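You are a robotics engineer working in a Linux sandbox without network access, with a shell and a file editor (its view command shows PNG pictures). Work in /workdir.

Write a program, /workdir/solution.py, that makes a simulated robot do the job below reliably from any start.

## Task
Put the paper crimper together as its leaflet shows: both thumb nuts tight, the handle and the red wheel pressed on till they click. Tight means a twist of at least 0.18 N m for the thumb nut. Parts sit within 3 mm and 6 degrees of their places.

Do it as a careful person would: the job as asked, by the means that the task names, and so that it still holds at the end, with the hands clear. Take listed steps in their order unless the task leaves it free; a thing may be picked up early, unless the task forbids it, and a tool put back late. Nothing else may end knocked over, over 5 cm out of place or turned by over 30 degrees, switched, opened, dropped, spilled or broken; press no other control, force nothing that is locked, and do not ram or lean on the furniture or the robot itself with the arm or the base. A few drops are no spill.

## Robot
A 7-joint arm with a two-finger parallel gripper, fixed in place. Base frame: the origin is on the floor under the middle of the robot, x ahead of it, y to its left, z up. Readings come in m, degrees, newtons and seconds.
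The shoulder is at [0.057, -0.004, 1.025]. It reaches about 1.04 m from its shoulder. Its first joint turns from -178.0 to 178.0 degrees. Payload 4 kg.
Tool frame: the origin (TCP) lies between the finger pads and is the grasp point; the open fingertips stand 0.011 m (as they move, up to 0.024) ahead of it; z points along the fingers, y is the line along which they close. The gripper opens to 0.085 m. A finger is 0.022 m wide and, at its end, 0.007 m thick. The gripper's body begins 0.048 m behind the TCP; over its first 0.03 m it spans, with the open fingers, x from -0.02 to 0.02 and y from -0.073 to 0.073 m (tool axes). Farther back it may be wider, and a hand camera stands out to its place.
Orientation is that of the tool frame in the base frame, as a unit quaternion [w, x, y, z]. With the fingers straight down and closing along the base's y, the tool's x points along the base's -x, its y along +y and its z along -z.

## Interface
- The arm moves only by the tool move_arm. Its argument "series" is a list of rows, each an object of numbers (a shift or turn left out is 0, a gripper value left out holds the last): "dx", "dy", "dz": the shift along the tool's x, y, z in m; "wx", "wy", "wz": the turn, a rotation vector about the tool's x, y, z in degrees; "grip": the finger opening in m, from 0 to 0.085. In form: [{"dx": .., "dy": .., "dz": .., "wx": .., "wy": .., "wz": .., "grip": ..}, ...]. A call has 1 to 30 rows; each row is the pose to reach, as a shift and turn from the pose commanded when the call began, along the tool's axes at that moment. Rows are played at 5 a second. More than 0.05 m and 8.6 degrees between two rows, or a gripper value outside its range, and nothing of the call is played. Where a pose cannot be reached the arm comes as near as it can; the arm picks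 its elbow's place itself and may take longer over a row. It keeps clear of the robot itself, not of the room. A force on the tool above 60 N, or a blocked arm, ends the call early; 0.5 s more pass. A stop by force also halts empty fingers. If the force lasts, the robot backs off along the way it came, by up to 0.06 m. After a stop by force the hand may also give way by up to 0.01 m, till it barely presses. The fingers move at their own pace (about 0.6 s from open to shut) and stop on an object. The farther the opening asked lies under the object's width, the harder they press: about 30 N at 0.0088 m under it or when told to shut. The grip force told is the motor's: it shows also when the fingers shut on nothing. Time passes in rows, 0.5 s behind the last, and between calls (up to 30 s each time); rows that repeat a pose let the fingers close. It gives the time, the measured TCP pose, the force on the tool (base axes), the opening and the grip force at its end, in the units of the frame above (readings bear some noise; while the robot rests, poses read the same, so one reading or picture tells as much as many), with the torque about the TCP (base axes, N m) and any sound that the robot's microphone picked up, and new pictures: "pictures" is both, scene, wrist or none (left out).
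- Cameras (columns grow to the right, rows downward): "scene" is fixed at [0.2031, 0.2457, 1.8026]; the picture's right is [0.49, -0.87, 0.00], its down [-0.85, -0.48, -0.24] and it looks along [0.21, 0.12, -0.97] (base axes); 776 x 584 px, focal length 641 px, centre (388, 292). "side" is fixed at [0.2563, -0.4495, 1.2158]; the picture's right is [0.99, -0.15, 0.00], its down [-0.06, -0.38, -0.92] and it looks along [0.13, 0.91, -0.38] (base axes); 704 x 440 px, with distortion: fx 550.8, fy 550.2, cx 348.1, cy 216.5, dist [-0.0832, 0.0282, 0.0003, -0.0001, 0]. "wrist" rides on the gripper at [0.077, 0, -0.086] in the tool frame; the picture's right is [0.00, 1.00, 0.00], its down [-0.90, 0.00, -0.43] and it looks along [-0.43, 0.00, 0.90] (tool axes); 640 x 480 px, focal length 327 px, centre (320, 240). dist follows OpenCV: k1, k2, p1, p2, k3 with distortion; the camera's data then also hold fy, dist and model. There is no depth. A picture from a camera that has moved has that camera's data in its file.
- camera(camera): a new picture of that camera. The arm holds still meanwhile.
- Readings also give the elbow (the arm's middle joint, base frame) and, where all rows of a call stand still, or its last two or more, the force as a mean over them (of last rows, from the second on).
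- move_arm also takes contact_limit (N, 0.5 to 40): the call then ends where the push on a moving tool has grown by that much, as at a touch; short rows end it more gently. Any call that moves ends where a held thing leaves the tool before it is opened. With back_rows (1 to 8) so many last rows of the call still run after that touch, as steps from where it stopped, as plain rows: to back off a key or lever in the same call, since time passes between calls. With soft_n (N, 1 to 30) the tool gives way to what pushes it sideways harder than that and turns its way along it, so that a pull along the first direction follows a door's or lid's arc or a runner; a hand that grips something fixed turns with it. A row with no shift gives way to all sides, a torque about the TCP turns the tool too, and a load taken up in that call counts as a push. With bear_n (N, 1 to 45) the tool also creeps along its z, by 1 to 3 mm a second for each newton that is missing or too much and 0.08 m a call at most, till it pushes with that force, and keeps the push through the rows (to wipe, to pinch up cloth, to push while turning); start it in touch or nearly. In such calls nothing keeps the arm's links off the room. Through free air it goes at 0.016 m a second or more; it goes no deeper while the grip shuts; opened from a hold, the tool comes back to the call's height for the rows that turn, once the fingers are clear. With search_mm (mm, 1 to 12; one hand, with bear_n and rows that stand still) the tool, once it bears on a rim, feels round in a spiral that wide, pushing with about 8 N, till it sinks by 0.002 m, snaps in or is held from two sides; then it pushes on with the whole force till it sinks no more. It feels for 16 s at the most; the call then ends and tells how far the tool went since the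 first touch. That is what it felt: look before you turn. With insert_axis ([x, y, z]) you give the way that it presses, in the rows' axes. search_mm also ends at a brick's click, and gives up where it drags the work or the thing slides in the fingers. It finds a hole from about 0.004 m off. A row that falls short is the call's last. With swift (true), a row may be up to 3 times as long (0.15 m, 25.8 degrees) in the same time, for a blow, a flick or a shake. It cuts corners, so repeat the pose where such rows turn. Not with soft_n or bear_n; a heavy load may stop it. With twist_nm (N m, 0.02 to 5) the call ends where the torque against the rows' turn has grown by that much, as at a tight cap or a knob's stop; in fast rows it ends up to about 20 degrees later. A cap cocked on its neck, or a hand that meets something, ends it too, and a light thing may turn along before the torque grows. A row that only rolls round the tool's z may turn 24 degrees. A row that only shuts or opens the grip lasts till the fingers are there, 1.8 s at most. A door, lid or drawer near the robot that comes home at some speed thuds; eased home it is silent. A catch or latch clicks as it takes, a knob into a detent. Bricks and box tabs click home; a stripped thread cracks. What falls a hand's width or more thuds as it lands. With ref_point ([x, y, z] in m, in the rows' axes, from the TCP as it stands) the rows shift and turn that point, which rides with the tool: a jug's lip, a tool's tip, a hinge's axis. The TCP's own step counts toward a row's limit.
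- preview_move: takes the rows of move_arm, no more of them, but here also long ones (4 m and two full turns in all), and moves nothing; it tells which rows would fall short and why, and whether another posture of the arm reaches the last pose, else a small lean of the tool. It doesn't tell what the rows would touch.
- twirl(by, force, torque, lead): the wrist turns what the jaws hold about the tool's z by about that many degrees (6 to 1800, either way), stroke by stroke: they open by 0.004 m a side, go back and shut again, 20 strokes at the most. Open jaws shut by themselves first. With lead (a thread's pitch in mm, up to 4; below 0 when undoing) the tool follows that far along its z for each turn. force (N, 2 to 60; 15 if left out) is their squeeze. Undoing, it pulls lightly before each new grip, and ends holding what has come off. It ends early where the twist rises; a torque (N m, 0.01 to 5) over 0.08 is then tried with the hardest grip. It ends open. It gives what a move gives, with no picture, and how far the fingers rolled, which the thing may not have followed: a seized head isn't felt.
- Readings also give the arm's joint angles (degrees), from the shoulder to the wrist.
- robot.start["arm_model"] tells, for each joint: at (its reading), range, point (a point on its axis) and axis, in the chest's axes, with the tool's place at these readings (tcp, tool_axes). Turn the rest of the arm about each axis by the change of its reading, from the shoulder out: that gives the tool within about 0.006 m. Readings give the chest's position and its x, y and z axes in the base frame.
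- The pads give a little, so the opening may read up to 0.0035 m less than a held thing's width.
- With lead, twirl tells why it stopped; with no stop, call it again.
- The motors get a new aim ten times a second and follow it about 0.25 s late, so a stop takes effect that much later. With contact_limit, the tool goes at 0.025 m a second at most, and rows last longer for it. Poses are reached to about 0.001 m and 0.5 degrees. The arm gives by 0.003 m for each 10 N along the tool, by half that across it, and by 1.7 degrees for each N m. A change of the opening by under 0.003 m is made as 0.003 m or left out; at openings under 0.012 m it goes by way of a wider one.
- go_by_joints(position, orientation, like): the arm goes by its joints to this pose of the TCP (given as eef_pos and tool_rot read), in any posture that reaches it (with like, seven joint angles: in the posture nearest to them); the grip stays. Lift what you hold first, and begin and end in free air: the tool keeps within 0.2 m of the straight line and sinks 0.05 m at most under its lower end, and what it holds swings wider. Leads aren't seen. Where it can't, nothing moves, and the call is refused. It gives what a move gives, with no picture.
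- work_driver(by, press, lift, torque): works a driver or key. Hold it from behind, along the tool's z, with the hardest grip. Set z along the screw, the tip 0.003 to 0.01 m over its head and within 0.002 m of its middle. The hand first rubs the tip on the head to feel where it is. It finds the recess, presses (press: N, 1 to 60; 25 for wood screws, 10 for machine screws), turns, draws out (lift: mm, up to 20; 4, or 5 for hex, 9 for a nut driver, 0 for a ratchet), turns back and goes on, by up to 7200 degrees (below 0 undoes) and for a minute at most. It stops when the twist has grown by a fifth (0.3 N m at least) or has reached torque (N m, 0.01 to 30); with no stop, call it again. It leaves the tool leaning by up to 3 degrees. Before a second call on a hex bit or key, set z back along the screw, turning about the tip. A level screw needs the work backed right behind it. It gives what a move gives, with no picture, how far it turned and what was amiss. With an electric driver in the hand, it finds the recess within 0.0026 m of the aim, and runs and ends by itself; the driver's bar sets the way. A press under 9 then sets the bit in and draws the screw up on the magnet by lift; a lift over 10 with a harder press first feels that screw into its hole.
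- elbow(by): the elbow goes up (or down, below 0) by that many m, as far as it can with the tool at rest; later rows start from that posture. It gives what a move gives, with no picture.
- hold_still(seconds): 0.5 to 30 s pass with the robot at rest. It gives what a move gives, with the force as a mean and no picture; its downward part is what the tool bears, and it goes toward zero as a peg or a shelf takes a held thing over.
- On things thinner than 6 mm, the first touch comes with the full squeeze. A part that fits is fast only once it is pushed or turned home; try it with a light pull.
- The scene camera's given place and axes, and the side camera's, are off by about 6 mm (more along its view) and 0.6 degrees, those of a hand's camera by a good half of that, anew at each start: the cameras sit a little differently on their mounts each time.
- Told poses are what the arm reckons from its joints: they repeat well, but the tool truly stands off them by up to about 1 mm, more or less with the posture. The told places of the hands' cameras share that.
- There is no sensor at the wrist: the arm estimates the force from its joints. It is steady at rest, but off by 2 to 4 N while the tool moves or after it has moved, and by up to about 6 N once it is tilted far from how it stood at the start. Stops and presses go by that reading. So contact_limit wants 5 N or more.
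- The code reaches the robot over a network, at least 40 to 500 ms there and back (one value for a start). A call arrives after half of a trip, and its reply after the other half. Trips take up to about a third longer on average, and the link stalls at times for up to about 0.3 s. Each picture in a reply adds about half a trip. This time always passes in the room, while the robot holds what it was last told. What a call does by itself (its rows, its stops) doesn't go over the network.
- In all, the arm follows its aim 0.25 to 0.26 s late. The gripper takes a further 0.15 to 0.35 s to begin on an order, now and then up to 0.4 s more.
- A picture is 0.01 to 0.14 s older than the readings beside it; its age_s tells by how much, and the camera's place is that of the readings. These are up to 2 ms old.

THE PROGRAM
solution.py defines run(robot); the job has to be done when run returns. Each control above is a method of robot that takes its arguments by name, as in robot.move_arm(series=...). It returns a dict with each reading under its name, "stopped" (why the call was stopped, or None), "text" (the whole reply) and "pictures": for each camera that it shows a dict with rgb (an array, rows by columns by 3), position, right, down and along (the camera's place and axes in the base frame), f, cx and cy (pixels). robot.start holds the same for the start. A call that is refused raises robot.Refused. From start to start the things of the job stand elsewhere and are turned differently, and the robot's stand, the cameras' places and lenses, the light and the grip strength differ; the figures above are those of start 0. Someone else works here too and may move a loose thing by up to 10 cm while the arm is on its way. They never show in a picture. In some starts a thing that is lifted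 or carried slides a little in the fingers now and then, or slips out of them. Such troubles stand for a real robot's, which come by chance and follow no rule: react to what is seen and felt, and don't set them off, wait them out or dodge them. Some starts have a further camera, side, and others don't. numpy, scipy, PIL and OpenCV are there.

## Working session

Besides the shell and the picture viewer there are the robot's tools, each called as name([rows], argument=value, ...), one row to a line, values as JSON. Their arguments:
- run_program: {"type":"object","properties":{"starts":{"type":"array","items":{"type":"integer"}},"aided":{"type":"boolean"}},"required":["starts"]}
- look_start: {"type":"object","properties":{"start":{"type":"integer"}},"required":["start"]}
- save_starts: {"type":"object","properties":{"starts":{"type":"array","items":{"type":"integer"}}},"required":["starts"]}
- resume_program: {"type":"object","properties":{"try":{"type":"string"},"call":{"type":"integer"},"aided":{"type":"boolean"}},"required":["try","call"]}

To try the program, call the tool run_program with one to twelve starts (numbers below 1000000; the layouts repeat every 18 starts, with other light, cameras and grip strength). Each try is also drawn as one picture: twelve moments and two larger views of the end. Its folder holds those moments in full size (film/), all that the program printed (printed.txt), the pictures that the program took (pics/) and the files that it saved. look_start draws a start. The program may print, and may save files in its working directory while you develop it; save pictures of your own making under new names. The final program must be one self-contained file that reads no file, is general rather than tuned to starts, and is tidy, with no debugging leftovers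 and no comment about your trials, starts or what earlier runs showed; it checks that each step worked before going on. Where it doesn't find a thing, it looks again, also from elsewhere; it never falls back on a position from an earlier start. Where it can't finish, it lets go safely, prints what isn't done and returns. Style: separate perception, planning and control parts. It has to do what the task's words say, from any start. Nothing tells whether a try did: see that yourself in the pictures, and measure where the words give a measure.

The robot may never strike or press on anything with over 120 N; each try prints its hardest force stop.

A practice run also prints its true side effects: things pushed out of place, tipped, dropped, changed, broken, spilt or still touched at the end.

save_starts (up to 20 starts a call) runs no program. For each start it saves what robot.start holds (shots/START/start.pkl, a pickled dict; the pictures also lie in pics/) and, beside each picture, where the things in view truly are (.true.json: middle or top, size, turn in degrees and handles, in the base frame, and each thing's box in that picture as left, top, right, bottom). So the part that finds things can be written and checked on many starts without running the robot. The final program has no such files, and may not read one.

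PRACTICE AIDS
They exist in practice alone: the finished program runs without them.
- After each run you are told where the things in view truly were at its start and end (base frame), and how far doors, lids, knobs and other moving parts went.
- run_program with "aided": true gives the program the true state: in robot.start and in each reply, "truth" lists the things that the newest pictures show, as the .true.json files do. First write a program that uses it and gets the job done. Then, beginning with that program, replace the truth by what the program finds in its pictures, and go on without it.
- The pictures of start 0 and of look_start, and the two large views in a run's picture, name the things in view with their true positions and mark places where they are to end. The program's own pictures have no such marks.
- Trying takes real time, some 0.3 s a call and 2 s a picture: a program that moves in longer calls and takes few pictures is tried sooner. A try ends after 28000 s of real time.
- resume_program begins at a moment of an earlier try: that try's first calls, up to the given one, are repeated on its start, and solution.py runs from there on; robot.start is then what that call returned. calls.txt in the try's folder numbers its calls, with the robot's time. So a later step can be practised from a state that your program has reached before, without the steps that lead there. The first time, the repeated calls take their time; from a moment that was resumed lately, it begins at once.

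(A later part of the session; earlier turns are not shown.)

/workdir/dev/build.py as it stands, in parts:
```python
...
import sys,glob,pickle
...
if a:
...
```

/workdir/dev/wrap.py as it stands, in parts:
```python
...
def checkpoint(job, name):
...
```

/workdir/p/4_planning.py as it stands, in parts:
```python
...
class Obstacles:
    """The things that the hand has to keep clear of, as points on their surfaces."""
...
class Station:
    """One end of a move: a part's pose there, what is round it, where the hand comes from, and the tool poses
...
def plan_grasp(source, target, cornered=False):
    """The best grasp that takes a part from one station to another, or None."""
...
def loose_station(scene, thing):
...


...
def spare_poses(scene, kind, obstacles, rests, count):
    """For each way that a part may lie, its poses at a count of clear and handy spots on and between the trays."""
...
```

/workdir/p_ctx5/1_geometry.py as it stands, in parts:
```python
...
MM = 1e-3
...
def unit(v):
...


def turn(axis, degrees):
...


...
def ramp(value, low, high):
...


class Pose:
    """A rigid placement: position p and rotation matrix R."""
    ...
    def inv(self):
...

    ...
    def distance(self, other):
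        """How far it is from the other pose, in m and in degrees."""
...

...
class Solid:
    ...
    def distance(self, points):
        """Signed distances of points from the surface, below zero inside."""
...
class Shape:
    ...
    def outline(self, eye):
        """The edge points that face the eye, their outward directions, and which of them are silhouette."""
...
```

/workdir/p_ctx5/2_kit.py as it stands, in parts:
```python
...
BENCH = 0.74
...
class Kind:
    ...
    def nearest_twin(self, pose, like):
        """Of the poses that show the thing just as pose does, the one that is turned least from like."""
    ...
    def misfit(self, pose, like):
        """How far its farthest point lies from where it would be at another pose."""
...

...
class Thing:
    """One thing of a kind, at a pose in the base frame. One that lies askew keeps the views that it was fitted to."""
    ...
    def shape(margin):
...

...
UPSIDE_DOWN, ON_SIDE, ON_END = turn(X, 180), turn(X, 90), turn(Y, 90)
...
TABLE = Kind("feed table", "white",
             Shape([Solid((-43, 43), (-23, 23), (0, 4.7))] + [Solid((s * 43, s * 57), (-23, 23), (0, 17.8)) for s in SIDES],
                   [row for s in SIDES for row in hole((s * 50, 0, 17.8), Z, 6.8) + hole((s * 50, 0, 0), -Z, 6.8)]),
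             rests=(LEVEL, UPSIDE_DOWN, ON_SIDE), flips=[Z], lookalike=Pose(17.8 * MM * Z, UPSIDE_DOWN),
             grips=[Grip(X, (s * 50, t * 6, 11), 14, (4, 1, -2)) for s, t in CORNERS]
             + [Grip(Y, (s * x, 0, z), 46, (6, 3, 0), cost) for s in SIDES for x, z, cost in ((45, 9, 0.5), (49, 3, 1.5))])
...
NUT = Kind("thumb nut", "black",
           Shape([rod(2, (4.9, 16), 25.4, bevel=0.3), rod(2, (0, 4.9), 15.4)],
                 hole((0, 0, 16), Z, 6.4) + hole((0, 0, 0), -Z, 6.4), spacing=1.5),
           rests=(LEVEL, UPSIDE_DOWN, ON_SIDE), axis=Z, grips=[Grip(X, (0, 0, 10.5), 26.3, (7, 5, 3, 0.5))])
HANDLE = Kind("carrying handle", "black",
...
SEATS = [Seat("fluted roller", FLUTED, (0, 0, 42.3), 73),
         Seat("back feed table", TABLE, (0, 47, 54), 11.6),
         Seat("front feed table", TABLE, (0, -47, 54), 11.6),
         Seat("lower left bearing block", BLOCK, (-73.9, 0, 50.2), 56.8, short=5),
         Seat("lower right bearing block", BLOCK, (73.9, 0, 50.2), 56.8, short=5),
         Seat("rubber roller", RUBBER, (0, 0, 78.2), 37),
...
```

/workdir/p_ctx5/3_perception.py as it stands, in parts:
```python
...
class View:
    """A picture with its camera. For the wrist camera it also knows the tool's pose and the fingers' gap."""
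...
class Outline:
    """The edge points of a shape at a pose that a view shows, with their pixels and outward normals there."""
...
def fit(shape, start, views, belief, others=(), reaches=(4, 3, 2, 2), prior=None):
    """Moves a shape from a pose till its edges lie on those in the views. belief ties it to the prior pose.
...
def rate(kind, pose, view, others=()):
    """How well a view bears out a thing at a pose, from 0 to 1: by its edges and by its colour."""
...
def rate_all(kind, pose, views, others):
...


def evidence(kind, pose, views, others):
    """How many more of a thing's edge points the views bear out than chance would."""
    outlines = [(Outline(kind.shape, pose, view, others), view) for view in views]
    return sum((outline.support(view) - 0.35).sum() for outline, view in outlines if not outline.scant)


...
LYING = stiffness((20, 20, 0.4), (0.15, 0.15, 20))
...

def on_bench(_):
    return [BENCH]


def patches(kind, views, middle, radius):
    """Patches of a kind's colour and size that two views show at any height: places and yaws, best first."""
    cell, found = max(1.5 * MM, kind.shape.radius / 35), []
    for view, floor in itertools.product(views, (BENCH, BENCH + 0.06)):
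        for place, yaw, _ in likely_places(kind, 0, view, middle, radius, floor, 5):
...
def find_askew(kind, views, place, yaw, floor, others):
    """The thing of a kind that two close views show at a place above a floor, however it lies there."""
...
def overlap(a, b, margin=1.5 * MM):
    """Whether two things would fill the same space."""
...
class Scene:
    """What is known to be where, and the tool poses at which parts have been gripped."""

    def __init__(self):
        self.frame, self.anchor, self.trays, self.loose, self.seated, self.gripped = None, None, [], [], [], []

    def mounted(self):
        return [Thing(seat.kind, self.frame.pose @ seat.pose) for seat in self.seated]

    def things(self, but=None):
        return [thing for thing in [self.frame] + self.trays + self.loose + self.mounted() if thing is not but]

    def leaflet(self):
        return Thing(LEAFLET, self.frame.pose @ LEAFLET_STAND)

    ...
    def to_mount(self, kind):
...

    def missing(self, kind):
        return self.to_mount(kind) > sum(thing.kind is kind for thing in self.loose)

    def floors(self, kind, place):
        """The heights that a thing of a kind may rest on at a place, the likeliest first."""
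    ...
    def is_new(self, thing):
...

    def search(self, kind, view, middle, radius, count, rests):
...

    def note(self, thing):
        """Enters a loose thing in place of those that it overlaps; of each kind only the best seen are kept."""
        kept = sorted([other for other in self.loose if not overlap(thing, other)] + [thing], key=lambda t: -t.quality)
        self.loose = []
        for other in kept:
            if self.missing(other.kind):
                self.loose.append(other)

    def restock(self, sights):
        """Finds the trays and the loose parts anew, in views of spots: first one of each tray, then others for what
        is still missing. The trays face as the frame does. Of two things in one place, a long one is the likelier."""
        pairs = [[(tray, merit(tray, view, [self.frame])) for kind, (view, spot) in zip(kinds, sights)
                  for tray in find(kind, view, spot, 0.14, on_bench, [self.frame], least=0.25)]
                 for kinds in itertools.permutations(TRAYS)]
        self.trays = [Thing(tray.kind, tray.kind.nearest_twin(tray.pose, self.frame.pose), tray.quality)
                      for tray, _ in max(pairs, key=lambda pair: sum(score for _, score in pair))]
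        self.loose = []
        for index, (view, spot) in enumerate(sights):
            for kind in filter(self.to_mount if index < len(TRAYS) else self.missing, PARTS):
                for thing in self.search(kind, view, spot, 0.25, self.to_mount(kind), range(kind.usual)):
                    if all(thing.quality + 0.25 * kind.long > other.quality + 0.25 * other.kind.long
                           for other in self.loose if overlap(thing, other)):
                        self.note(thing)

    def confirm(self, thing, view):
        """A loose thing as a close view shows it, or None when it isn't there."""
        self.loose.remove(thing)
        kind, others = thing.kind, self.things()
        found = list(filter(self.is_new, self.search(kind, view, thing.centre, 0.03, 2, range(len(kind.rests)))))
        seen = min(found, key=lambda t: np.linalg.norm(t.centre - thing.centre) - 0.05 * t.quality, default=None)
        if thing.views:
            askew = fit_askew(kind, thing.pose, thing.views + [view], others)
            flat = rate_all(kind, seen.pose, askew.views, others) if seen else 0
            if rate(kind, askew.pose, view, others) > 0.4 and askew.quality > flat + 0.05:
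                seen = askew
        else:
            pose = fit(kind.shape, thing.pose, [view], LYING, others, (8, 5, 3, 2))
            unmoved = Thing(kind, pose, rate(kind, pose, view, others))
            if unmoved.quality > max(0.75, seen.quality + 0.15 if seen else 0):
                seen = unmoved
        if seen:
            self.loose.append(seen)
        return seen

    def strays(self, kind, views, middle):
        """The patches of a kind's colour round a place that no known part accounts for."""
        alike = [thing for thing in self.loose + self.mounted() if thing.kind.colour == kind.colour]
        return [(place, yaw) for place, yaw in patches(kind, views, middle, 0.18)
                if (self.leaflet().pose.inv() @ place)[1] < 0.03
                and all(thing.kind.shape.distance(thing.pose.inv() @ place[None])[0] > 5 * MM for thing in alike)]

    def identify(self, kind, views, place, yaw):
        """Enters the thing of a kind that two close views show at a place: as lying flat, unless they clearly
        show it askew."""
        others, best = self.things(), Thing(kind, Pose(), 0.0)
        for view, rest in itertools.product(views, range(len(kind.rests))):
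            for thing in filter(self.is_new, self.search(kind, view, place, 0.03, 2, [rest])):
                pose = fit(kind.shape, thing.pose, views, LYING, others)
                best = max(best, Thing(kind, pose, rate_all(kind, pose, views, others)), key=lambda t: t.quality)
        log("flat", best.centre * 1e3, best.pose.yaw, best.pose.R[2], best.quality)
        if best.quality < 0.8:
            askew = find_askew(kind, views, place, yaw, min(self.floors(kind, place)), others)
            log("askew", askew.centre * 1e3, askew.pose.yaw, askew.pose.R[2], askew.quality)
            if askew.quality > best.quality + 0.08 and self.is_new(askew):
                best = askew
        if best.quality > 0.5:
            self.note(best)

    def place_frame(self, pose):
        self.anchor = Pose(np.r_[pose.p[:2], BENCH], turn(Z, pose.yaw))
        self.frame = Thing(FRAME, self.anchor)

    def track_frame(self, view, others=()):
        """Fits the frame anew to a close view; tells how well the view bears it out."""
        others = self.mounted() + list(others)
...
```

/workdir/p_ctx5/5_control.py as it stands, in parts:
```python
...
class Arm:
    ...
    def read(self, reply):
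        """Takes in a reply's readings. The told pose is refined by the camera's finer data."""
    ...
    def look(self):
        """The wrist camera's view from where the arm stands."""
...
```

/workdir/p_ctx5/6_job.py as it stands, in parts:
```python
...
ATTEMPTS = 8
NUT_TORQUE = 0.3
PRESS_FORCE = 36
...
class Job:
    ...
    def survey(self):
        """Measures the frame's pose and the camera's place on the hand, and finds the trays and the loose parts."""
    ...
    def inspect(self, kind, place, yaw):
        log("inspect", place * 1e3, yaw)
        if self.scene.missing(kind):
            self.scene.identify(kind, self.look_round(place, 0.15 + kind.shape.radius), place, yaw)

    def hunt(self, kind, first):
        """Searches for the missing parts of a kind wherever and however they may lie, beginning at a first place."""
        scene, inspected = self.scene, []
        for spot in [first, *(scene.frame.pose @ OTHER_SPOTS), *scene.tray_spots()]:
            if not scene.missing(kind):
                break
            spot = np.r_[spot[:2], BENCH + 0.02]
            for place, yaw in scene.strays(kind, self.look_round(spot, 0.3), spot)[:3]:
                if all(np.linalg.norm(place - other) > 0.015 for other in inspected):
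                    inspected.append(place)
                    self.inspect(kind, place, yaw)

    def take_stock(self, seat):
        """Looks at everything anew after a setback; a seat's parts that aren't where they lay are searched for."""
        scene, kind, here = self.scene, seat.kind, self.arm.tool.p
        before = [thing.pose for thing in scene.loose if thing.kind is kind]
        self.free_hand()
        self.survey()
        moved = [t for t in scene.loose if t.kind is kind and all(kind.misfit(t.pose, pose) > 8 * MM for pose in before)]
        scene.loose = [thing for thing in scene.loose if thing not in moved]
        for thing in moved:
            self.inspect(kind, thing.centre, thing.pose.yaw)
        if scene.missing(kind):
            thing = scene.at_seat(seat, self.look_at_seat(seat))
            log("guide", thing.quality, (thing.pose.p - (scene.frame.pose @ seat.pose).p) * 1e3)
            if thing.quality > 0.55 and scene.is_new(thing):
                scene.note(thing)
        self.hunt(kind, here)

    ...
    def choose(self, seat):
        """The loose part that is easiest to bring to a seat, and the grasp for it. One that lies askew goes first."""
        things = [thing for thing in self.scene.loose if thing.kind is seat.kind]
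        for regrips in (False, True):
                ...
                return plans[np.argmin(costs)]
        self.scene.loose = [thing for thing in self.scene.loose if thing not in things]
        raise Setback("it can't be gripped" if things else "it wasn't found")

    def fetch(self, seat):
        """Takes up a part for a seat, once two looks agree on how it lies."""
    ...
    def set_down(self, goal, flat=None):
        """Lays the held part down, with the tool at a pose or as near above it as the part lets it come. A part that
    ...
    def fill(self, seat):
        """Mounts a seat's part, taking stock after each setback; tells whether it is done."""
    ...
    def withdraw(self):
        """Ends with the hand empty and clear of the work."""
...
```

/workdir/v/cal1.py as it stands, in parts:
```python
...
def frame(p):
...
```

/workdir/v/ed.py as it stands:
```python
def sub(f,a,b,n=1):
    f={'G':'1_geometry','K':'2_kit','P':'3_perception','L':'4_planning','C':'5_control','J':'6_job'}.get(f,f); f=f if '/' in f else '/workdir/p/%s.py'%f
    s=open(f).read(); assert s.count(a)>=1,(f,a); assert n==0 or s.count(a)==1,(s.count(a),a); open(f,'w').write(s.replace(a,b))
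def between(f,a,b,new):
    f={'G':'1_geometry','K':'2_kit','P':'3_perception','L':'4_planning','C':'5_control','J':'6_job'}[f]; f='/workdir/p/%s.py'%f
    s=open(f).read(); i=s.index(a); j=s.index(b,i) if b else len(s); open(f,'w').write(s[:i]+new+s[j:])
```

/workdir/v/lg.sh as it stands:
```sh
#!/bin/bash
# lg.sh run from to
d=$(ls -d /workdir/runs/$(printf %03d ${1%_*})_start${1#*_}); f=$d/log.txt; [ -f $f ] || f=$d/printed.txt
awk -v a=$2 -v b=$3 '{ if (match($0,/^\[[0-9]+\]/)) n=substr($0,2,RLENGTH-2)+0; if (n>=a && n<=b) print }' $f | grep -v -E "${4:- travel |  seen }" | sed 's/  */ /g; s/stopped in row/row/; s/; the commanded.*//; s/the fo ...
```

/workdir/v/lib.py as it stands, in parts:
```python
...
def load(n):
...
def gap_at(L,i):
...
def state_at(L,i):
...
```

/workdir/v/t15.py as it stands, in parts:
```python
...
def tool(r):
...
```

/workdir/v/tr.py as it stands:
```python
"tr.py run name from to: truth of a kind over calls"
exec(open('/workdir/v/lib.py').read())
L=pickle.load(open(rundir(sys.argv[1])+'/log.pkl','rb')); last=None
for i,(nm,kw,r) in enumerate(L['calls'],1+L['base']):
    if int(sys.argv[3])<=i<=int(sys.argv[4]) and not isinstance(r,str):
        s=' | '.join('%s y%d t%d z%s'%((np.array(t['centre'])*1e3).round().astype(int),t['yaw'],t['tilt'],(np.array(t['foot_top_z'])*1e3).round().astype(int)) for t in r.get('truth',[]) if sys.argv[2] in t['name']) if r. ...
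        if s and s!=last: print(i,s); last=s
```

```bash
cd /workdir && cat > /tmp/e.py <<'EOF'
exec(open('v/ed.py').read())
sub('P','''def evidence(kind''','''def credit(thing, views, others):
    """A thing that was searched for, rated by several views; one that is mostly hidden in them counts for less."""
    outlines = [Outline(thing.kind.shape, thing.pose, view, others) for view in views]
    shown = np.mean([len(outline) / max(outline.facing, 1) for outline in outlines])
    return Thing(thing.kind, thing.pose, rate_all(thing.kind, thing.pose, views, others) * ramp(shown, 0.1, 0.6), thing.views)


def evidence(kind''')
sub('P','''    def missing(self, kind):
        return self.to_mount(kind) > sum(thing.kind is kind for thing in self.loose)''','''    def missing(self, kind, least=0):
        return self.to_mount(kind) > sum(thing.kind is kind and thing.quality >= least for thing in self.loose)''')
between('P','    def strays(self','    def place_frame','''    def strays(self, kind, views, middle):
        """Where two views suggest a lost part round a place, with its yaw: first where they show one lying flat, then
        the patches of its colour that no known part accounts for."""
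        found = [credit(thing, views, self.things()) for view in views
                 for thing in filter(self.is_new, self.search(kind, view, middle, 0.22, 4, range(len(kind.rests))))]
        flat = [(thing.centre, thing.pose.yaw) for thing in sorted(found, key=lambda t: -t.quality) if thing.quality > 0.42]
        alike = [thing for thing in self.loose + self.mounted() if thing.kind.colour == kind.colour]
        return flat[:2] + [(place, yaw) for place, yaw in patches(kind, views, middle, 0.18)
                           if (self.leaflet().pose.inv() @ place)[1] < 0.03
                           and all(t.kind.shape.distance(t.pose.inv() @ place[None])[0] > 5 * MM for t in alike)][:3]

    def identify(self, kind, views, place, yaw):
        """Enters the thing of a kind that two close views show at a place: as lying flat, unless they clearly
        show it askew. It counts for less where a thing has come to nothing before."""
        others, best = self.things(), Thing(kind, Pose(), 0.0)
        for view, rest in itertools.product(views, range(len(kind.rests))):
            for thing in filter(self.is_new, self.search(kind, view, place, 0.03, 2, [rest])):
                thing.pose = fit(kind.shape, thing.pose, views, LYING, others)
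                best = max(best, credit(thing, views, others), key=lambda t: t.quality)
        log("flat", best.centre * 1e3, best.pose.yaw, best.pose.R[2], best.quality)
        if best.quality < 0.8:
            askew = credit(find_askew(kind, views, place, yaw, min(self.floors(kind, place)), others), views, others)
            log("askew", askew.centre * 1e3, askew.pose.yaw, askew.pose.R[2], askew.quality)
            if askew.quality > best.quality + 0.08 and self.is_new(askew):
                best = askew
        if best.quality > 0.5:
            best.quality *= 0.85 ** sum(overlap(best, other) for other in self.doubted)
            self.note(best)

''')
sub('P','''    """What is known to be where, and the tool poses at which parts have been gripped."""

    def __init__(self):
        self.frame, self.anchor, self.trays, self.loose, self.seated, self.gripped = None, None, [], [], [], []
''','''    """What is known to be where, the tool poses at which parts have been gripped, and the sightings that came to
    nothing."""

    def __init__(self):
        self.frame, self.anchor, self.trays, self.loose, self.seated = None, None, [], [], []
        self.gripped, self.doubted = [], []
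''')
sub('P','''        if seen:
            self.loose.append(seen)
        return seen''','''        (self.loose if seen else self.doubted).append(seen or thing)
        return seen''')
sub('P','''        self.trays = [Thing(tray.kind, tray.kind.nearest_twin(tray.pose, self.frame.pose), tray.quality)
''','''        self.trays = [Thing(tray.kind, standing(tray.kind.nearest_twin(tray.pose, self.frame.pose)), tray.quality)
''')
sub('P','''        self.anchor = Pose(np.r_[pose.p[:2], BENCH], turn(Z, pose.yaw))
''','''        self.anchor = standing(pose)
''')
sub('P','''def on_bench(_):
    return [BENCH]
''','''def on_bench(_):
    return [BENCH]


def standing(pose):
    """A pose set level on the bench."""
    return Pose(np.r_[pose.p[:2], BENCH], turn(Z, pose.yaw))
''')
sub('K','26.3, (7, 5, 3, 0.5))','26.3, (7, 5, 3, 0.5, -1.5))')
sub('J','''        if self.scene.missing(kind):
            self.scene.identify''','''        if self.scene.missing(kind, SURE):
            self.scene.identify''')
sub('J','''            if not scene.missing(kind):
                break
            spot =''','''            if not scene.missing(kind, SURE):
                break
            spot =''')
sub('J','''spot, 0.3), spot)[:3]:''','''spot, 0.3), spot):''')
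sub('J','''        moved = [t for t in scene.loose if t.kind is kind and all(kind.misfit(t.pose, pose) > 8 * MM for pose in before)]
        scene.loose = [thing for thing in scene.loose if thing not in moved]
        for thing in moved:
            self.inspect(kind, thing.centre, thing.pose.yaw)
        if scene.missing(kind):
''','''        moved = [t for t in scene.loose if t.kind is kind and all(kind.misfit(t.pose, pose) > 8 * MM for pose in before)]
        scene.loose = [thing for thing in scene.loose if thing not in moved]
        for thing in scene.loose:
            thing.quality = max(thing.quality, SURE * (thing.kind is kind))
        for thing in moved:
            self.inspect(kind, thing.centre, thing.pose.yaw)
        if scene.missing(kind, SURE):
''')
sub('J','''        self.scene.loose = [thing for thing in self.scene.loose if thing not in things]
        raise''','''        self.scene.loose = [thing for thing in self.scene.loose if thing not in things]
        self.scene.doubted += things
        raise''')
sub('J','''NUT_TORQUE =''','''SURE = 0.68
NUT_TORQUE =''')
EOF
python3 /tmp/e.py; cat > v/t37.py <<'EOF'
exec(open('/workdir/v/lib.py').read())
log=lambda *a:print('   ',*[round(x,2) if isinstance(x,float) else x for x in a])
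def scene_at(L,at):
    d,a=state_at(L,at); sc=d['scene']; sc.doubted=[]; return sc,a
V=lambda L,a,i:View(L['calls'][i][2]['pictures']['wrist'],a['mount'],gap_at(L,i))
for run,at,true,pairs in (('19_300',76,(.266,.69,.767),((37,38),(45,46),(53,54))),('19_304',73,(.4,.185,.767),((34,35),(42,43),(50,51),(62,63))),('19_305',56,(.239,.31,.763),((35,36),(43,44),(51,52)))):
    L=load(run); sc,a=scene_at(L,at); true=np.array(true); sc.loose=[t for t in sc.loose if t.kind is not TABLE or t.quality>.9]
    for p in pairs:
        vs=[V(L,a,i) for i in p]; v=vs[0]; ray=v.camera.R@unit(Z-.17*Y); mid=v.camera.p+ray*(.76-v.camera.p[2])/ray[2]
        print(run,p,round(np.linalg.norm(mid-true)*1e3),[round(np.linalg.norm(q-true)*1e3) for q,y in sc.strays(TABLE,vs,mid)],flush=True)
for run,at,p,place,yaw in (('19_304',101,(92,93),(359.75,484.56,760.8),135),('19_304',73,(46,47),(304.92,459.08,795),132),('19_300',76,(75,76),(945.08,124.38,792),48),('19_305',91,(90,91),(447.8,328.46,774.61),135),('19_302',143,(118,119),(547.84,119.43,751.99),0)):
    L=load(run); sc,a=scene_at(L,at); k=NUT if '302' in run else TABLE; sc.loose=[t for t in sc.loose if t.kind is not k or t.quality>.9]
    print(run,p); sc.identify(k,[V(L,a,i) for i in p],np.array(place)*MM,yaw)
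EOF
OMP_NUM_THREADS=1 python3 v/t37.py; grep -c . /tmp/a3.txt; grep -E "NONE|LOOP" /tmp/a3.txt
```

```text
19_300 (37, 38) 57 [2, 2, 115, 94, 90]
19_300 (45, 46) 346 [343, 353, 322]
19_300 (53, 54) 512 [567, 567, 551, 315, 660]
19_304 (34, 35) 60 [1, 3, 182, 171, 152]
19_304 (42, 43) 267 [289, 291, 274]
19_304 (50, 51) 183 [180, 184, 283]
19_304 (62, 63) 25 [1, 1, 119, 103, 135]
19_305 (35, 36) 59 [1, 3, 139, 165, 129]
19_305 (43, 44) 120 [1, 182, 181, 171]
19_305 (51, 52) 321 [346, 343, 363, 381, 161]
19_304 (92, 93)
    flat [356.84 491.89 775.52] 135.13 [ 0. -1.  0.] 0.25
    askew [343.95 483.86 785.9 ] 134.85 [ 0.01 -0.21 -0.98] 0.61
19_304 (46, 47)
    flat [0.  0.  8.9] 0.0 [0. 0. 1.] 0.0
    askew [305.3  462.25 783.61] 127.96 [ 0.32  0.95 -0.02] 0.52
19_300 (75, 76)
    flat [985.99 155.41 762.94] -117.74 [ 0. -1.  0.] 0.49
    askew [950.75 140.35 776.69] 46.85 [-0.02  1.   -0.  ] 0.56
19_305 (90, 91)
    flat [447.78 328.48 774.58] -45.07 [ 0.    1.   -0.01] 0.44
    askew [445.33 330.41 774.19] 134.53 [ 0.23 -0.97 -0.03] 0.51
19_302 (118, 119)
    flat [547.57 119.99 750.69] 12.07 [-0.  0.  1.] 0.78
    askew [548.71 122.75 755.11] -21.55 [-0.3   0.95  0.09] 0.45
76
12 3 lower left bearing block rest 2 [ 36. -32.  25.] floor 12 -29 ['NONE'] 80s
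15 8 left thumb nut rest 1 [109.  37.   8.] floor 0 213 ['NONE'] 105s
20 8 lower left bearing block rest 1 [-119.   -3.   10.] floor 0 142 ['NONE'] 188s
22 5 lower right bearing block rest 1 [150. -82.  10.] floor 0 37 ['NONE'] 92s
34 11 fluted roller rest 0 [-118.   -9.   18.] floor 0 93 ['NONE'] 39s
35 11 lower right bearing block rest 1 [ 78. -44.  22.] floor 12 -106 ['NONE'] 242s
38 14 upper left bearing block rest 0 [-12. -37.  22.] floor 12 71 ['NONE'] 126s
40 2 left thumb nut rest 0 [-15. -29.  20.] floor 12 216 ['NONE'] 108s
48 12 rubber roller rest 0 [-122.   35.   18.] floor 0 -88 ['NONE'] 29s
68 0 upper left bearing block rest 2 [-20. -39.  25.] floor 12 -45 ['NONE'] 57s
```

```bash
cd /workdir && cat > /tmp/e.py <<'EOF'
exec(open('v/ed.py').read())
sub('P','''        is still missing. The trays face as the frame does. Of two things in one place, a long one is the likelier."""''','''        is still missing. The trays face as the frame does. Of two things in one place, a long one is the likelier.
        A part that lies in an unusual way is kept where a view still shows it."""''')
sub('P','''        self.loose = []
        for index, (view, spot) in enumerate(sights):''','''        earlier, self.loose = self.loose, []
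        for index, (view, spot) in enumerate(sights):''')
sub('P','''                        self.note(thing)

    def confirm''','''                        self.note(thing)
        for thing in earlier:
            if self.is_new(thing) and max(rate(thing.kind, thing.pose, view, self.things()) for view, _ in sights) > 0.7:
                self.note(thing)

    def confirm''')
EOF
python3 /tmp/e.py; v/lg.sh 19_301 15 27 ; v/lg.sh 19_301 126 152 'travel|seen (fit|roll|carr|turn)'; v/lg.sh 19_301 169 185 'travel|seen (fit|roll|carr|turn)';  v/lg.sh 19_301 219 262 'travel|seen (fit|roll)'; python3 v/tr.py 19_301 "thumb nut" 126 185;  python3 v/tr.py 19_301 "turning wheel" 219 255
```

```text
[15] seated 0.8342 True [ 0.6 -0.14 0.39]
[15] grasp 7.461 False False lean 29.9984 60.0 0.014
[16] hover feed table [524.94 250.06 752.46] 0.9902 0.0006 0.1465 0
[18] STOP move_arm row 9: touch
[18] FLIPTROUBLE back feed table the fingers met something
[24] frame [374.93 459.64 739.69] -44.8933 mount [ 0.76 -1.21 1.69 -0.76 -0.87 -0.75] 0.817
[24] inspect [554.85 251.85 752.83] 138.4759
[26] flat [554.86 251.82 752.22] 138.4927 [ 0. -0. 1.] 0.9826
[26] ===== back feed table 128.6 [20.3, 41.2, -8.7, 79.8, 6.8, 59.4, 56.6]
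[26] grasp 0.534 True False lean 0.0341 0.0 0.014
[27] hover feed table [555.27 252.12 752.88] 0.8743 0.0008 0.0984 0
[126] seated 0.9363 True [-0.36 0.13 0.37]
[126] grasp 6.6923 False False lean 29.9977 60.0 0.0263
[127] hover thumb nut [533.5 88.63 751.88] 0.9 0.0009 0.0236 0
[129] down [ 0.29 0.49 -0.02] [-0.12 -0.13 -0.3 ] 0.8017
[129] both [-0.35 -0.16 -0.42]
[130] closed 0.0268 31.5 [0.2 0.8 2.1]
[134] FLIPPED left thumb nut [565.03 31.37 751.99] [-0. -0. 1.]
[134] NOFLIP left thumb nut
[140] frame [374.54 459.93 740.11] -44.8961 mount [ 0.67 -1.2 1.8 -0.7 -0.89 -0.79] 0.7653
[140] seen thumb nut [565.07 31.57 751.97] 39 [ 0. -0. 1.] 0.96
[140] seen thumb nut [111.17 592.98 752. ] 41 [-0. -0. 1.] 0.7
[140] inspect [565.07 31.57 751.97] 38.7821
[142] flat [565.15 31.46 750.94] -16.6431 [-0. 0. 1.] 0.8441
[142] inspect [111.17 592.98 752. ] 40.8981
[144] flat [112.36 592.86 756.4 ] -89.8356 [-0. 1. 0.] 0.7341
[144] askew [112.36 592.79 756.35] -89.8694 [0.19 0.98 0. ] 0.746
[144] ===== left thumb nut 538.5 [72.7, 52.1, -30.1, 73.6, 26.8, 60.8, -80.6]
[144] grasp 5.4596 False False lean 14.9408 15.0 0.0263
[145] hover thumb nut [565.15 31.9 751.92] 0.8541 0.0011 0.0505 0
[147] down [ 0.31 0.22 -0.46] [ 0.08 -0.16 -0.47] 0.7956
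[147] both [ 0.13 -0.51 -0.82]
[148] closed 0.0268 31.7 [ 0.6 -0.9 2.3]
[149] ===== left thumb nut held 564.2 [-11.2, 49.3, -41.7, 92.9, 53.2, 61.9, 51.0]
[152] grasp 0.1002 True False lean 0.1526 0.0 0.0263
[169] seated 0.8345 True [ 0.35 0.25 -0.06]
[169] ===== right thumb nut 788.6 [59.4, 40.8, -6.8, 70.1, 4.0, 70.9, -40.1]
[169] grasp 9.1714 False False lean 59.9612 30.0 0.0263
[170] hover thumb nut [112.68 592.81 756.54] 0.8342 0.0003 0.0704 0
[172] down [-0.56 -0.41 -0.33] [ 0.43 -0.18 0.04] 0.7434
[172] both [-0.46 -0.09 1.86]
[174] closed 0.0268 32.2 [ 0.8 -3.5 0.2]
[175] ===== right thumb nut held 803.9 [108.5, 70.7, -8.4, 59.4, 60.5, 89.4, -136.5]
[176] STOP move_arm row 10: the held thing left the tool
[176] ! heard: thud
[176] SETBACK the thumb nut left the fingers [275.66 440.3 907.39]
[176] ===== right thumb nut setback 806.3 [72.6, 57.0, -21.0, 60.7, 42.1, 104.5, -86.5]
[182] frame [374.88 460.12 740.17] -44.8485 mount [ 0.8 -1.2 1.64 -0.71 -0.86 -0.76] 0.7926
[182] seen thumb nut [249.3 455.82 747.98] 1 [0. 0. 1.] 0.84
[182] inspect [249.3 455.82 747.98] 0.7025
[184] flat [249.61 455.58 746.31] 13.2854 [0. 0. 1.] 0.7321
[184] askew [248.51 456.01 749.35] -29.6463 [-0.47 -0.04 0.88] 0.6736
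[184] ===== right thumb nut 853.2 [55.6, 41.4, -24.5, 95.5, 21.9, 47.8, -96.9]
[184] grasp 1.5697 True False lean 0.1219 0.0 0.0263
[219] seated 0.9895 True [ 0.25 -0.78 0.06]
[219] grasp 5.1226 False False lean 59.9768 30.0 0.047
[220] hover turning wheel [616.84 185.05 756.96] 0.8814 0.0009 0.0518 0
[222] down [ 0.23 -0.37 0. ] [-0.28 0.27 -0.07] 0.9068
[222] both [ 0.02 -0.08 0.8 ]
[223] closed 0.0472 31.7 [-1. 2.5 0.8]
[227] FLIPPED red wheel [555.44 139.89 767.46] [-0. 1. -0.01]
[227] grasp 8.171 False False lean 32.9488 60.0 0.047
[228] hover turning wheel [553.34 139.69 766.92] 0.6962 0.0022 0.6606 0
[230] down [ 0.34 -0.28 -0.37] [-1.66 0.2 1.05] 0.666
[230] both [-0.41 0.04 0.42]
[231] closed 0.0476 32.0 [ 0.9 -3.2 -0.8]
[233] STOP move_arm row 13: the held thing left the tool
[233] FLIPTROUBLE red wheel the turning wheel left the fingers
[239] frame [374.5 459.79 740.01] -45.0498 mount [ 0.67 -1.2 1.79 -0.75 -0.81 -0.77] 0.7789
[239] seen turning wheel [657.01 144.61 757.08] -6 [0. 0. 1.] 0.69
[239] inspect [657.01 144.61 757.08] -5.8019
[241] flat [660.68 145.79 756.45] -2.8712 [ 0. 0. -1.] 0.6655
[241] askew [660.53 146.13 756.73] -4.7564 [ 0.03 0.06 -1. ] 0.6613
[241] ===== red wheel 1207.6 [18.7, 49.5, 5.8, 67.9, -4.9, 62.7, -59.4]
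[241] grasp 11.6099 False False lean 60.0679 30.0 0.047
[242] hover turning wheel [660.71 145.74 757. ] 0.6968 0.0006 0.0549 0
[244] down [0.16 0.1 0.24] [ 0.11 -0.16 0.19] 0.6609
[244] both [-0.06 0.22 1.06]
[245] closed 0.0476 31.9 [ 0. -3.4 1.6]
[246] ===== red wheel held 1249.2 [57.6, 72.8, 39.8, 67.4, 23.4, 61.6, -115.7]
[249] grasp 1.9297 True False lean 14.9376 21.0906 0.047
[250] hover turning wheel [507.42 208.38 766.77] 0.7987 0.0041 0.1319 0
[252] down [ 0.19 -0.11 0.75] [-0.03 -0.63 -0.32] 0.8358
[252] both [-0.06 0.09 0.14]
[253] closed 0.0464 31.6 [-0.2 -0.8 2.1]
[254] ===== red wheel held 1274.2 [20.0, 47.4, -23.5, 85.4, 32.6, 63.5, 33.7]
[255] load turning wheel [ 0.25 -0.01 0.56] slide [ 0.15 -0.01 -0.58] [-0.09 1.52 -0.35] q [0.79 0.75 0.79]
[255] align [376.02 458.37 740.83] -45.1903 0.6553 [-9.71 8.63 1.51] 0.3441 [ 0.1 0.8 -0.1]
[256] load turning wheel [ 0.25 -0.01 0.56] slide [ 0.12 0.09 -0.44] [-0. 1.58 -0.01] q [0.79 0.75 0.76]
[256] align [376.07 458.4 740.93] -45.1331 0.7678 [ 0.21 -0.35 -0.59] 0.328 [ 0.3 0.4 -0.8]
[257] enter -1.4674 [ 2.7 -0.3 -3.9]
[257] entered 1.0288 [-0.07 -0.07 -1.01]
[258] press 0.003 [-0.8 0.8 0.1] [ 1.4 -1.7 0.2] 0.0464
[259] ! heard: snap
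[259] press 0.006 [-1.9 2.4 -0.1] [ 1.7 -2.8 -0.7] 0.0464
[261] seated 0.8532 True [-0.61 1.11 0.58]
126 [532  88 752] y15 t0 z[744 760] | [565  31 752] y159 t0 z[744 760]
130 [532  89 752] y14 t0 z[744 760] | [565  31 752] y159 t0 z[744 760]
136 [112 593 758] y90 t90 z[744 771] | [565  31 752] y159 t0 z[744 760]
153 [112 593 758] y90 t90 z[744 771] | [524 222 752] y69 t0 z[744 760]
156 [112 593 758] y90 t90 z[744 771] | [524 222 752] y70 t0 z[744 760]
158 [112 593 758] y90 t90 z[744 771] | [309 499 898] y100 t1 z[890 907]
159 [112 593 758] y90 t90 z[744 771] | [309 499 882] y100 t1 z[874 890]
168 [112 593 758] y90 t90 z[744 771] | [310 499 863] y71 t0 z[855 871]
174 [112 593 757] y90 t90 z[744 771] | [310 499 863] y71 t0 z[855 871]
178 [249 455 748] y110 t0 z[740 756] | [310 499 863] y71 t0 z[855 871]
219 [616 185 757] y60 t0 z[744 770]
223 [616 186 757] y61 t0 z[744 770]
228 [553 140 768] y-91 t90 z[734 802]
231 [553 139 768] y-91 t90 z[734 801]
235 [660 146 757] y3 t180 z[744 770]
245 [661 146 757] y3 t180 z[744 770]
250 [507 208 767] y0 t90 z[738 797]
253 [507 208 767] y0 t90 z[738 796]
255 [472 362 782] y-134 t89 z[749 815]
```

```bash
cd /workdir && cat > dev/e_flip.py <<'EOF'
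def _flip(job, seat, rests):
    sc = job.scene
    things = [t for t in sc.loose if t.kind is seat.kind]
    done = False
    for rest in rests:
        def choose(seat, rest=rest):
            for t in [t for t in sc.loose if t.kind is seat.kind and any(np.linalg.norm(t.centre - o.centre) < .02 for o in things)]:
                ob = Obstacles(sc, but=t); src = loose_station(sc, t)
                gs = [plan_grasp(src, Station(Thing(t.kind, p), ob, 0.04 * Z), True) for p in spare_poses(sc, t.kind, ob, [rest], 3)]
                g = min((g for g in gs if g), key=lambda g: g.cost, default=None)
                if g:
                    g.direct = False
                    return g, t
            raise KeyError
        job.choose = choose
        try:
            job.fetch(seat)
            job.set_down(job.arm.load.grasp.target @ job.arm.load.pose.inv())
            things = [min((t for t in sc.loose if t.kind is seat.kind), key=lambda t: np.linalg.norm(t.centre - job.arm.tool.p))]; done = True
            log('FLIPPED', seat.name, things[0].centre * 1e3, things[0].pose.R[2])
        except KeyError:
            log('NOFLIP', seat.name); break
        except job.troubles as e:
            log('FLIPTROUBLE', seat.name, e); return True
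        finally:
            del job.choose
    if done: sc.loose.remove(things[0])
    checkpoint(job, 'flipped')
    return done
def _ENTRY(job):
    rng = np.random.default_rng(int(job.arm.look().image.sum()))
    job.survey()
    plan = {1: [ON_SIDE], 3 + int(rng.integers(2)) * 3: [[ON_END], [ON_SIDE]][int(rng.random() < .2)], 9: [ON_SIDE, UPSIDE_DOWN][:1 + int(rng.random() < .8)],
            11: [ON_SIDE, UPSIDE_DOWN], 12: [ON_SIDE, UPSIDE_DOWN][:1 + int(rng.random() < .7)]}
    for k, seat in enumerate(SEATS):
        if k < len(job.scene.seated): continue
        if k in plan and _flip(job, seat, plan[k]):
            try: job.take_stock(seat)
            except job.troubles as e: log('STOCKTROUBLE', e)
        if not job.fill(seat): break
        job.scene.seated.append(seat)
    job.withdraw(); print('seated', len(job.scene.seated))
EOF
python3 dev/build.py dev/e_flip.py; rm -rf p_run20; cp -r p p_run20
```

```text
(no output)
```

run_program(starts=[306,307,308,309,310,311], aided=true)

```text
start 306: the program ran to its end; ended at 2122 s after 354 calls; force stops 0; side effects: none; picture: runs/020_start306/film.png
truly, at the start (base frame, m): fluted roller middle [0.203, 0.676, 0.762], turned -156.0 degrees; rubber roller middle [0.249, 0.729, 0.762], turned -150.0 degrees; bridge plate middle [0.188, 0.588, 0.76], turned -46.0 degrees; feed table middle [0.618, 0.383, 0.753], turned -47.0 degrees; bearing block middle [0.489, 0.264, 0.754], turned -146.0 degrees; bearing block middle [0.399, 0.325, 0.75], turned 156.0 degrees; feed table middle [0.569, 0.311, 0.753], turned -45.0 degrees; bearing block middle [0.554, 0.249, 0.754], turned 141.0 degrees; bearing block middle [0.479, 0.214, 0.754], turned 128.0 degrees; thumb nut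 middle [0.537, 0.17, 0.752], turned -45.0 degrees; thumb nut middle [0.565, 0.105, 0.752], turned -174.0 degrees; carrying handle middle [0.615, 0.191, 0.762], turned -45.0 degrees; turning wheel middle [0.675, 0.241, 0.757], turned -25.0 degrees; fittings tray middle [0.594, 0.255, 0.746], turned -45.0 degrees; crimper frame middle [0.41, 0.495, 0.804], turned -45.0 degrees
truly, at the end (base frame, m): fluted roller middle [0.417, 0.488, 0.782], turned 45.0 degrees; rubber roller middle [0.41, 0.496, 0.818], turned -135.0 degrees; bridge plate middle [0.411, 0.495, 0.856], turned -45.0 degrees; feed table middle [0.444, 0.528, 0.803], turned 135.0 degrees; bearing block middle [0.462, 0.443, 0.836], turned -45.0 degrees; bearing block middle [0.357, 0.547, 0.836], turned -45.0 degrees; feed table middle [0.376, 0.462, 0.803], turned 135.0 degrees; bearing block middle [0.357, 0.547, 0.8], turned 135.0 degrees; bearing block middle [0.462, 0.443, 0.8], turned 135.0 degrees; thumb nut middle [0.475, 0.455, 0.863], turned -82.0 degrees; thumb nut middle [0.345, 0.535, 0.863], turned -161.0 degrees; carrying handle middle [0.411, 0.495, 0.873], turned -45.0 degrees; turning wheel middle [0.48, 0.426, 0.782], turned -135.0 degrees; crimper frame middle [0.41, 0.495, 0.804], turned -45.0 degrees; crimper leaflet middle [0.544, 0.707, 0.873], turned -50.0 degrees; roller tray middle [0.184, 0.659, 0.751], turned -49.0 degrees
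carrying handle: it wasn't found
seated 13

start 307: the program ran to its end; ended at 1760 s after 317 calls; force stops 0; side effects: none; picture: runs/020_start307/film.png
truly, at the start (base frame, m): fluted roller middle [0.162, 0.658, 0.762], turned -114.0 degrees; rubber roller middle [0.195, 0.72, 0.762], turned -107.0 degrees; bridge plate middle [0.106, 0.581, 0.76], turned -36.0 degrees; feed table middle [0.588, 0.331, 0.753], turned -45.0 degrees; bearing block middle [0.356, 0.326, 0.75], turned 143.0 degrees; bearing block middle [0.391, 0.277, 0.75], turned 57.0 degrees; feed table middle [0.533, 0.276, 0.753], turned -45.0 degrees; bearing block middle [0.517, 0.211, 0.754], turned 180.0 degrees; bearing block middle [0.451, 0.175, 0.754], turned -45.0 degrees; thumb nut middle [0.496, 0.164, 0.752], turned -155.0 degrees; thumb nut middle [0.524, 0.086, 0.752], turned -127.0 degrees; carrying handle middle [0.588, 0.136, 0.751], turned 21.0 degrees; turning wheel middle [0.636, 0.221, 0.757], turned 116.0 degrees; crimper frame middle [0.375, 0.46, 0.804], turned -45.0 degrees
truly, at the end (base frame, m): fluted roller middle [0.382, 0.452, 0.782], turned -135.0 degrees; rubber roller middle [0.375, 0.46, 0.818], turned -135.0 degrees; bridge plate middle [0.375, 0.46, 0.856], turned -45.0 degrees; feed table middle [0.408, 0.493, 0.803], turned 135.0 degrees; bearing block middle [0.322, 0.512, 0.836], turned 135.0 degrees; bearing block middle [0.427, 0.408, 0.8], turned 135.0 degrees; feed table middle [0.341, 0.426, 0.803], turned -45.0 degrees; bearing block middle [0.322, 0.512, 0.8], turned 136.0 degrees; bearing block middle [0.427, 0.408, 0.836], turned -45.0 degrees; thumb nut middle [0.31, 0.499, 0.863], turned -135.0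 degrees; thumb nut middle [0.44, 0.42, 0.863], turned -162.0 degrees; carrying handle middle [0.375, 0.46, 0.873], turned -45.0 degrees; turning wheel middle [0.445, 0.39, 0.782], turned -135.0 degrees; crimper frame middle [0.375, 0.46, 0.804], turned -45.0 degrees; crimper leaflet middle [0.536, 0.651, 0.873], turned -40.0 degrees; roller tray middle [0.147, 0.638, 0.751], turned -36.0 degrees
seated 13

start 308: the program ran to its end; ended at 2882 s after 458 calls; force stops 0; side effects: none; picture: runs/020_start308/film.png
truly, at the start (base frame, m): fluted roller middle [0.251, 0.647, 0.762], turned -122.0 degrees; rubber roller middle [0.293, 0.704, 0.762], turned -113.0 degrees; bridge plate middle [0.166, 0.556, 0.76], turned 102.0 degrees; feed table middle [0.659, 0.331, 0.753], turned -45.0 degrees; bearing block middle [0.529, 0.273, 0.754], turned -18.0 degrees; bearing block middle [0.458, 0.223, 0.754], turned -55.0 degrees; feed table middle [0.604, 0.276, 0.753], turned -45.0 degrees; bearing block middle [0.6, 0.192, 0.754], turned 146.0 degrees; bearing block middle [0.586, 0.087, 0.754], turned 171.0 degrees; thumb nut middle [0.573, 0.134, 0.752], turned -45.0 degrees; thumb nut middle [0.644, 0.103, 0.752], turned -165.0 degrees; carrying handle middle [0.651, 0.156, 0.762], turned -45.0 degrees; turning wheel middle [0.703, 0.212, 0.757], turned -39.0 degrees; crimper frame middle [0.445, 0.46, 0.804], turned -45.0 degrees; fittings tray middle [0.629, 0.219, 0.746], turned -45.0 degrees
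truly, at the end (base frame, m): fluted roller middle [0.452, 0.453, 0.782], turned -135.0 degrees; rubber roller middle [0.445, 0.46, 0.818], turned -135.0 degrees; bridge plate middle [0.446, 0.46, 0.856], turned 135.0 degrees; feed table middle [0.412, 0.427, 0.803], turned -45.0 degrees; bearing block middle [0.498, 0.408, 0.836], turned -45.0 degrees; bearing block middle [0.393, 0.512, 0.8], turned -45.0 degrees; feed table middle [0.478, 0.493, 0.803], turned 135.0 degrees; bearing block middle [0.393, 0.512, 0.836], turned 135.0 degrees; bearing block middle [0.497, 0.408, 0.8], turned 135.0 degrees; thumb nut middle [0.511, 0.42, 0.863], turned -23.0 degrees; thumb nut middle [0.38, 0.499, 0.863], turned -157.0 degrees; carrying handle middle [0.446, 0.46, 0.873], turned -45.0 degrees; turning wheel middle [0.515, 0.39, 0.782], turned 45.0 degrees; crimper frame middle [0.445, 0.46, 0.804], turned -45.0 degrees; crimper leaflet middle [0.596, 0.653, 0.873], turned -47.0 degrees; roller tray middle [0.233, 0.629, 0.751], turned -45.0 degrees
lower left bearing block: the bearing block left the fingers
bridge plate: the bridge plate left the fingers
bridge plate: it can't be gripped
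right thumb nut: it can't be gripped
seated 13

start 309: the program ran to its end; ended at 1878 s after 336 calls; force stops 0; side effects: none; picture: runs/020_start309/film.png
truly, at the start (base frame, m): fluted roller middle [0.46, 0.255, 0.762], turned -166.0 degrees; rubber roller middle [0.53, 0.267, 0.762], turned -159.0 degrees; bridge plate middle [0.365, 0.252, 0.76], turned -88.0 degrees; feed table middle [0.55, -0.232, 0.753], turned -90.0 degrees; bearing block middle [0.4, -0.19, 0.754], turned -90.0 degrees; bearing block middle [0.358, -0.19, 0.754], turned -94.0 degrees; feed table middle [0.472, -0.232, 0.753], turned -90.0 degrees; bearing block middle [0.421, -0.288, 0.754], turned 78.0 degrees; bearing block middle [0.343, -0.245, 0.754], turned -90.0 degrees; thumb nut middle [0.35, -0.31, 0.752], turned -90.0 degrees; thumb nut middle [0.295, -0.14, 0.748], turned -127.0 degrees; carrying handle middle [0.373, -0.363, 0.751], turned 28.0 degrees; turning wheel middle [0.51, -0.365, 0.757], turned -90.0 degrees; fittings tray middle [0.45, -0.29, 0.746], turned -90.0 degrees
truly, at the end (base frame, m): fluted roller middle [0.49, 0.001, 0.782], turned 180.0 degrees; rubber roller middle [0.49, 0.011, 0.818], turned 180.0 degrees; bridge plate middle [0.49, 0.01, 0.856], turned -90.0 degrees; feed table middle [0.537, 0.01, 0.803], turned 90.0 degrees; bearing block middle [0.49, -0.063, 0.8], turned -90.0 degrees; bearing block middle [0.49, -0.064, 0.836], turned -90.0 degrees; feed table middle [0.443, 0.01, 0.803], turned -90.0 degrees; bearing block middle [0.49, 0.085, 0.8], turned 90.0 degrees; bearing block middle [0.49, 0.084, 0.836], turned -90.0 degrees; thumb nut middle [0.472, 0.084, 0.863], turned -67.0 degrees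; thumb nut middle [0.508, -0.064, 0.863], turned -139.0 degrees; carrying handle middle [0.49, 0.01, 0.873], turned 90.0 degrees; turning wheel middle [0.49, -0.088, 0.782], turned 180.0 degrees; crimper frame middle [0.49, 0.01, 0.804], turned -90.0 degrees; crimper leaflet middle [0.713, 0.001, 0.873], turned -89.0 degrees; roller tray middle [0.436, 0.254, 0.751], turned -88.0 degrees
front feed table: it wasn't found
front feed table: it has slid too far in the fingers
seated 13

start 310: the program ran to its end; ended at 1832 s after 338 calls; force stops 0; side effects: none; picture: runs/020_start310/film.png
truly, at the start (base frame, m): fluted roller middle [0.216, 0.682, 0.762], turned -141.0 degrees; rubber roller middle [0.258, 0.739, 0.762], turned -131.0 degrees; bridge plate middle [0.149, 0.576, 0.76], turned -78.0 degrees; feed table middle [0.628, 0.362, 0.753], turned -45.0 degrees; bearing block middle [0.514, 0.284, 0.754], turned 122.0 degrees; bearing block middle [0.452, 0.344, 0.75], turned -43.0 degrees; feed table middle [0.574, 0.307, 0.753], turned -45.0 degrees; bearing block middle [0.56, 0.244, 0.754], turned -4.0 degrees; bearing block middle [0.511, 0.204, 0.754], turned -137.0 degrees; thumb nut middle [0.543, 0.165, 0.752], turned -45.0 degrees; thumb nut middle [0.652, 0.154, 0.752], turned -162.0 degrees; carrying handle middle [0.604, 0.215, 0.751], turned 56.0 degrees; turning wheel middle [0.695, 0.24, 0.757], turned -45.0 degrees
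truly, at the end (base frame, m): fluted roller middle [0.417, 0.488, 0.782], turned 45.0 degrees; rubber roller middle [0.41, 0.495, 0.818], turned -135.0 degrees; bridge plate middle [0.411, 0.495, 0.856], turned -45.0 degrees; feed table middle [0.443, 0.528, 0.803], turned -45.0 degrees; bearing block middle [0.357, 0.548, 0.8], turned 135.0 degrees; bearing block middle [0.358, 0.547, 0.836], turned -45.0 degrees; feed table middle [0.378, 0.462, 0.803], turned -45.0 degrees; bearing block middle [0.462, 0.443, 0.8], turned -45.0 degrees; bearing block middle [0.463, 0.443, 0.836], turned -45.0 degrees; thumb nut middle [0.345, 0.535, 0.863], turned -33.0 degrees; thumb nut middle [0.475, 0.455, 0.863], turned -67.0 degrees; carrying handle middle [0.411, 0.495, 0.873], turned 135.0 degrees; turning wheel middle [0.479, 0.426, 0.782], turned -135.0 degrees; crimper frame middle [0.41, 0.495, 0.804], turned -45.0 degrees; crimper leaflet middle [0.579, 0.665, 0.873], turned -42.0 degrees; roller tray middle [0.198, 0.664, 0.751], turned -45.0 degrees
back feed table: the fingers met something
seated 13

start 311: the program ran to its end; ended at 3276 s after 401 calls; force stops 0; side effects: none; picture: runs/020_start311/film.png
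truly, at the start (base frame, m): fluted roller middle [0.482, 0.353, 0.762], turned -165.0 degrees; rubber roller middle [0.553, 0.358, 0.762], turned -159.0 degrees; bridge plate middle [0.399, 0.375, 0.76], turned -77.0 degrees; feed table middle [0.547, -0.133, 0.753], turned -88.0 degrees; bearing block middle [0.34, -0.011, 0.75], turned -69.0 degrees; bearing block middle [0.412, -0.129, 0.754], turned -115.0 degrees; feed table middle [0.469, -0.136, 0.753], turned -88.0 degrees; bearing block middle [0.414, -0.188, 0.754], turned -77.0 degrees; bearing block middle [0.327, -0.174, 0.754], turned 89.0 degrees; thumb nut middle [0.35, -0.217, 0.752], turned -88.0 degrees; thumb nut middle [0.34, -0.272, 0.752], turned -170.0 degrees; carrying handle middle [0.421, -0.255, 0.762], turned -88.0 degrees; turning wheel middle [0.475, -0.266, 0.757], turned -54.0 degrees; fittings tray middle [0.449, -0.194, 0.746], turned -88.0 degrees; folded cream t-shirt middle [0.605, -0.505, 0.771], turned -89.0 degrees; folded cream t-shirt middle [0.615, -0.501, 0.75], turned -91.0 degrees
truly, at the end (base frame, m): fluted roller middle [0.49, 0.099, 0.782], turned -180.0 degrees; rubber roller middle [0.49, 0.11, 0.818], turned 0.0 degrees; bridge plate middle [0.399, 0.375, 0.76], turned -77.0 degrees; feed table middle [0.443, 0.11, 0.803], turned 90.0 degrees; bearing block middle [0.434, 0.019, 0.762], turned -82.0 degrees; bearing block middle [0.49, 0.184, 0.8], turned -90.0 degrees; feed table middle [0.538, 0.109, 0.803], turned -90.0 degrees; bearing block middle [0.49, 0.184, 0.837], turned -90.0 degrees; bearing block middle [0.49, 0.036, 0.8], turned 89.0 degrees; thumb nut middle [0.35, -0.217, 0.752], turned -88.0 degrees; thumb nut middle [0.34, -0.272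, 0.752], turned -170.0 degrees; carrying handle middle [0.421, -0.255, 0.762], turned -88.0 degrees; turning wheel middle [0.475, -0.266, 0.757], turned -54.0 degrees; crimper frame middle [0.49, 0.11, 0.804], turned -90.0 degrees; crimper leaflet middle [0.737, 0.106, 0.873], turned -92.0 degrees; roller tray middle [0.458, 0.355, 0.751], turned -94.0 degrees
upper right bearing block: the bearing block left the fingers
upper right bearing block: it can't be gripped
upper right bearing block: it can't be gripped
upper right bearing block: it can't be gripped
upper right bearing block: it can't be gripped
upper right bearing block: it isn't where it was
upper right bearing block: it can't be gripped
upper right bearing block: it can't be gripped
seated 7
```

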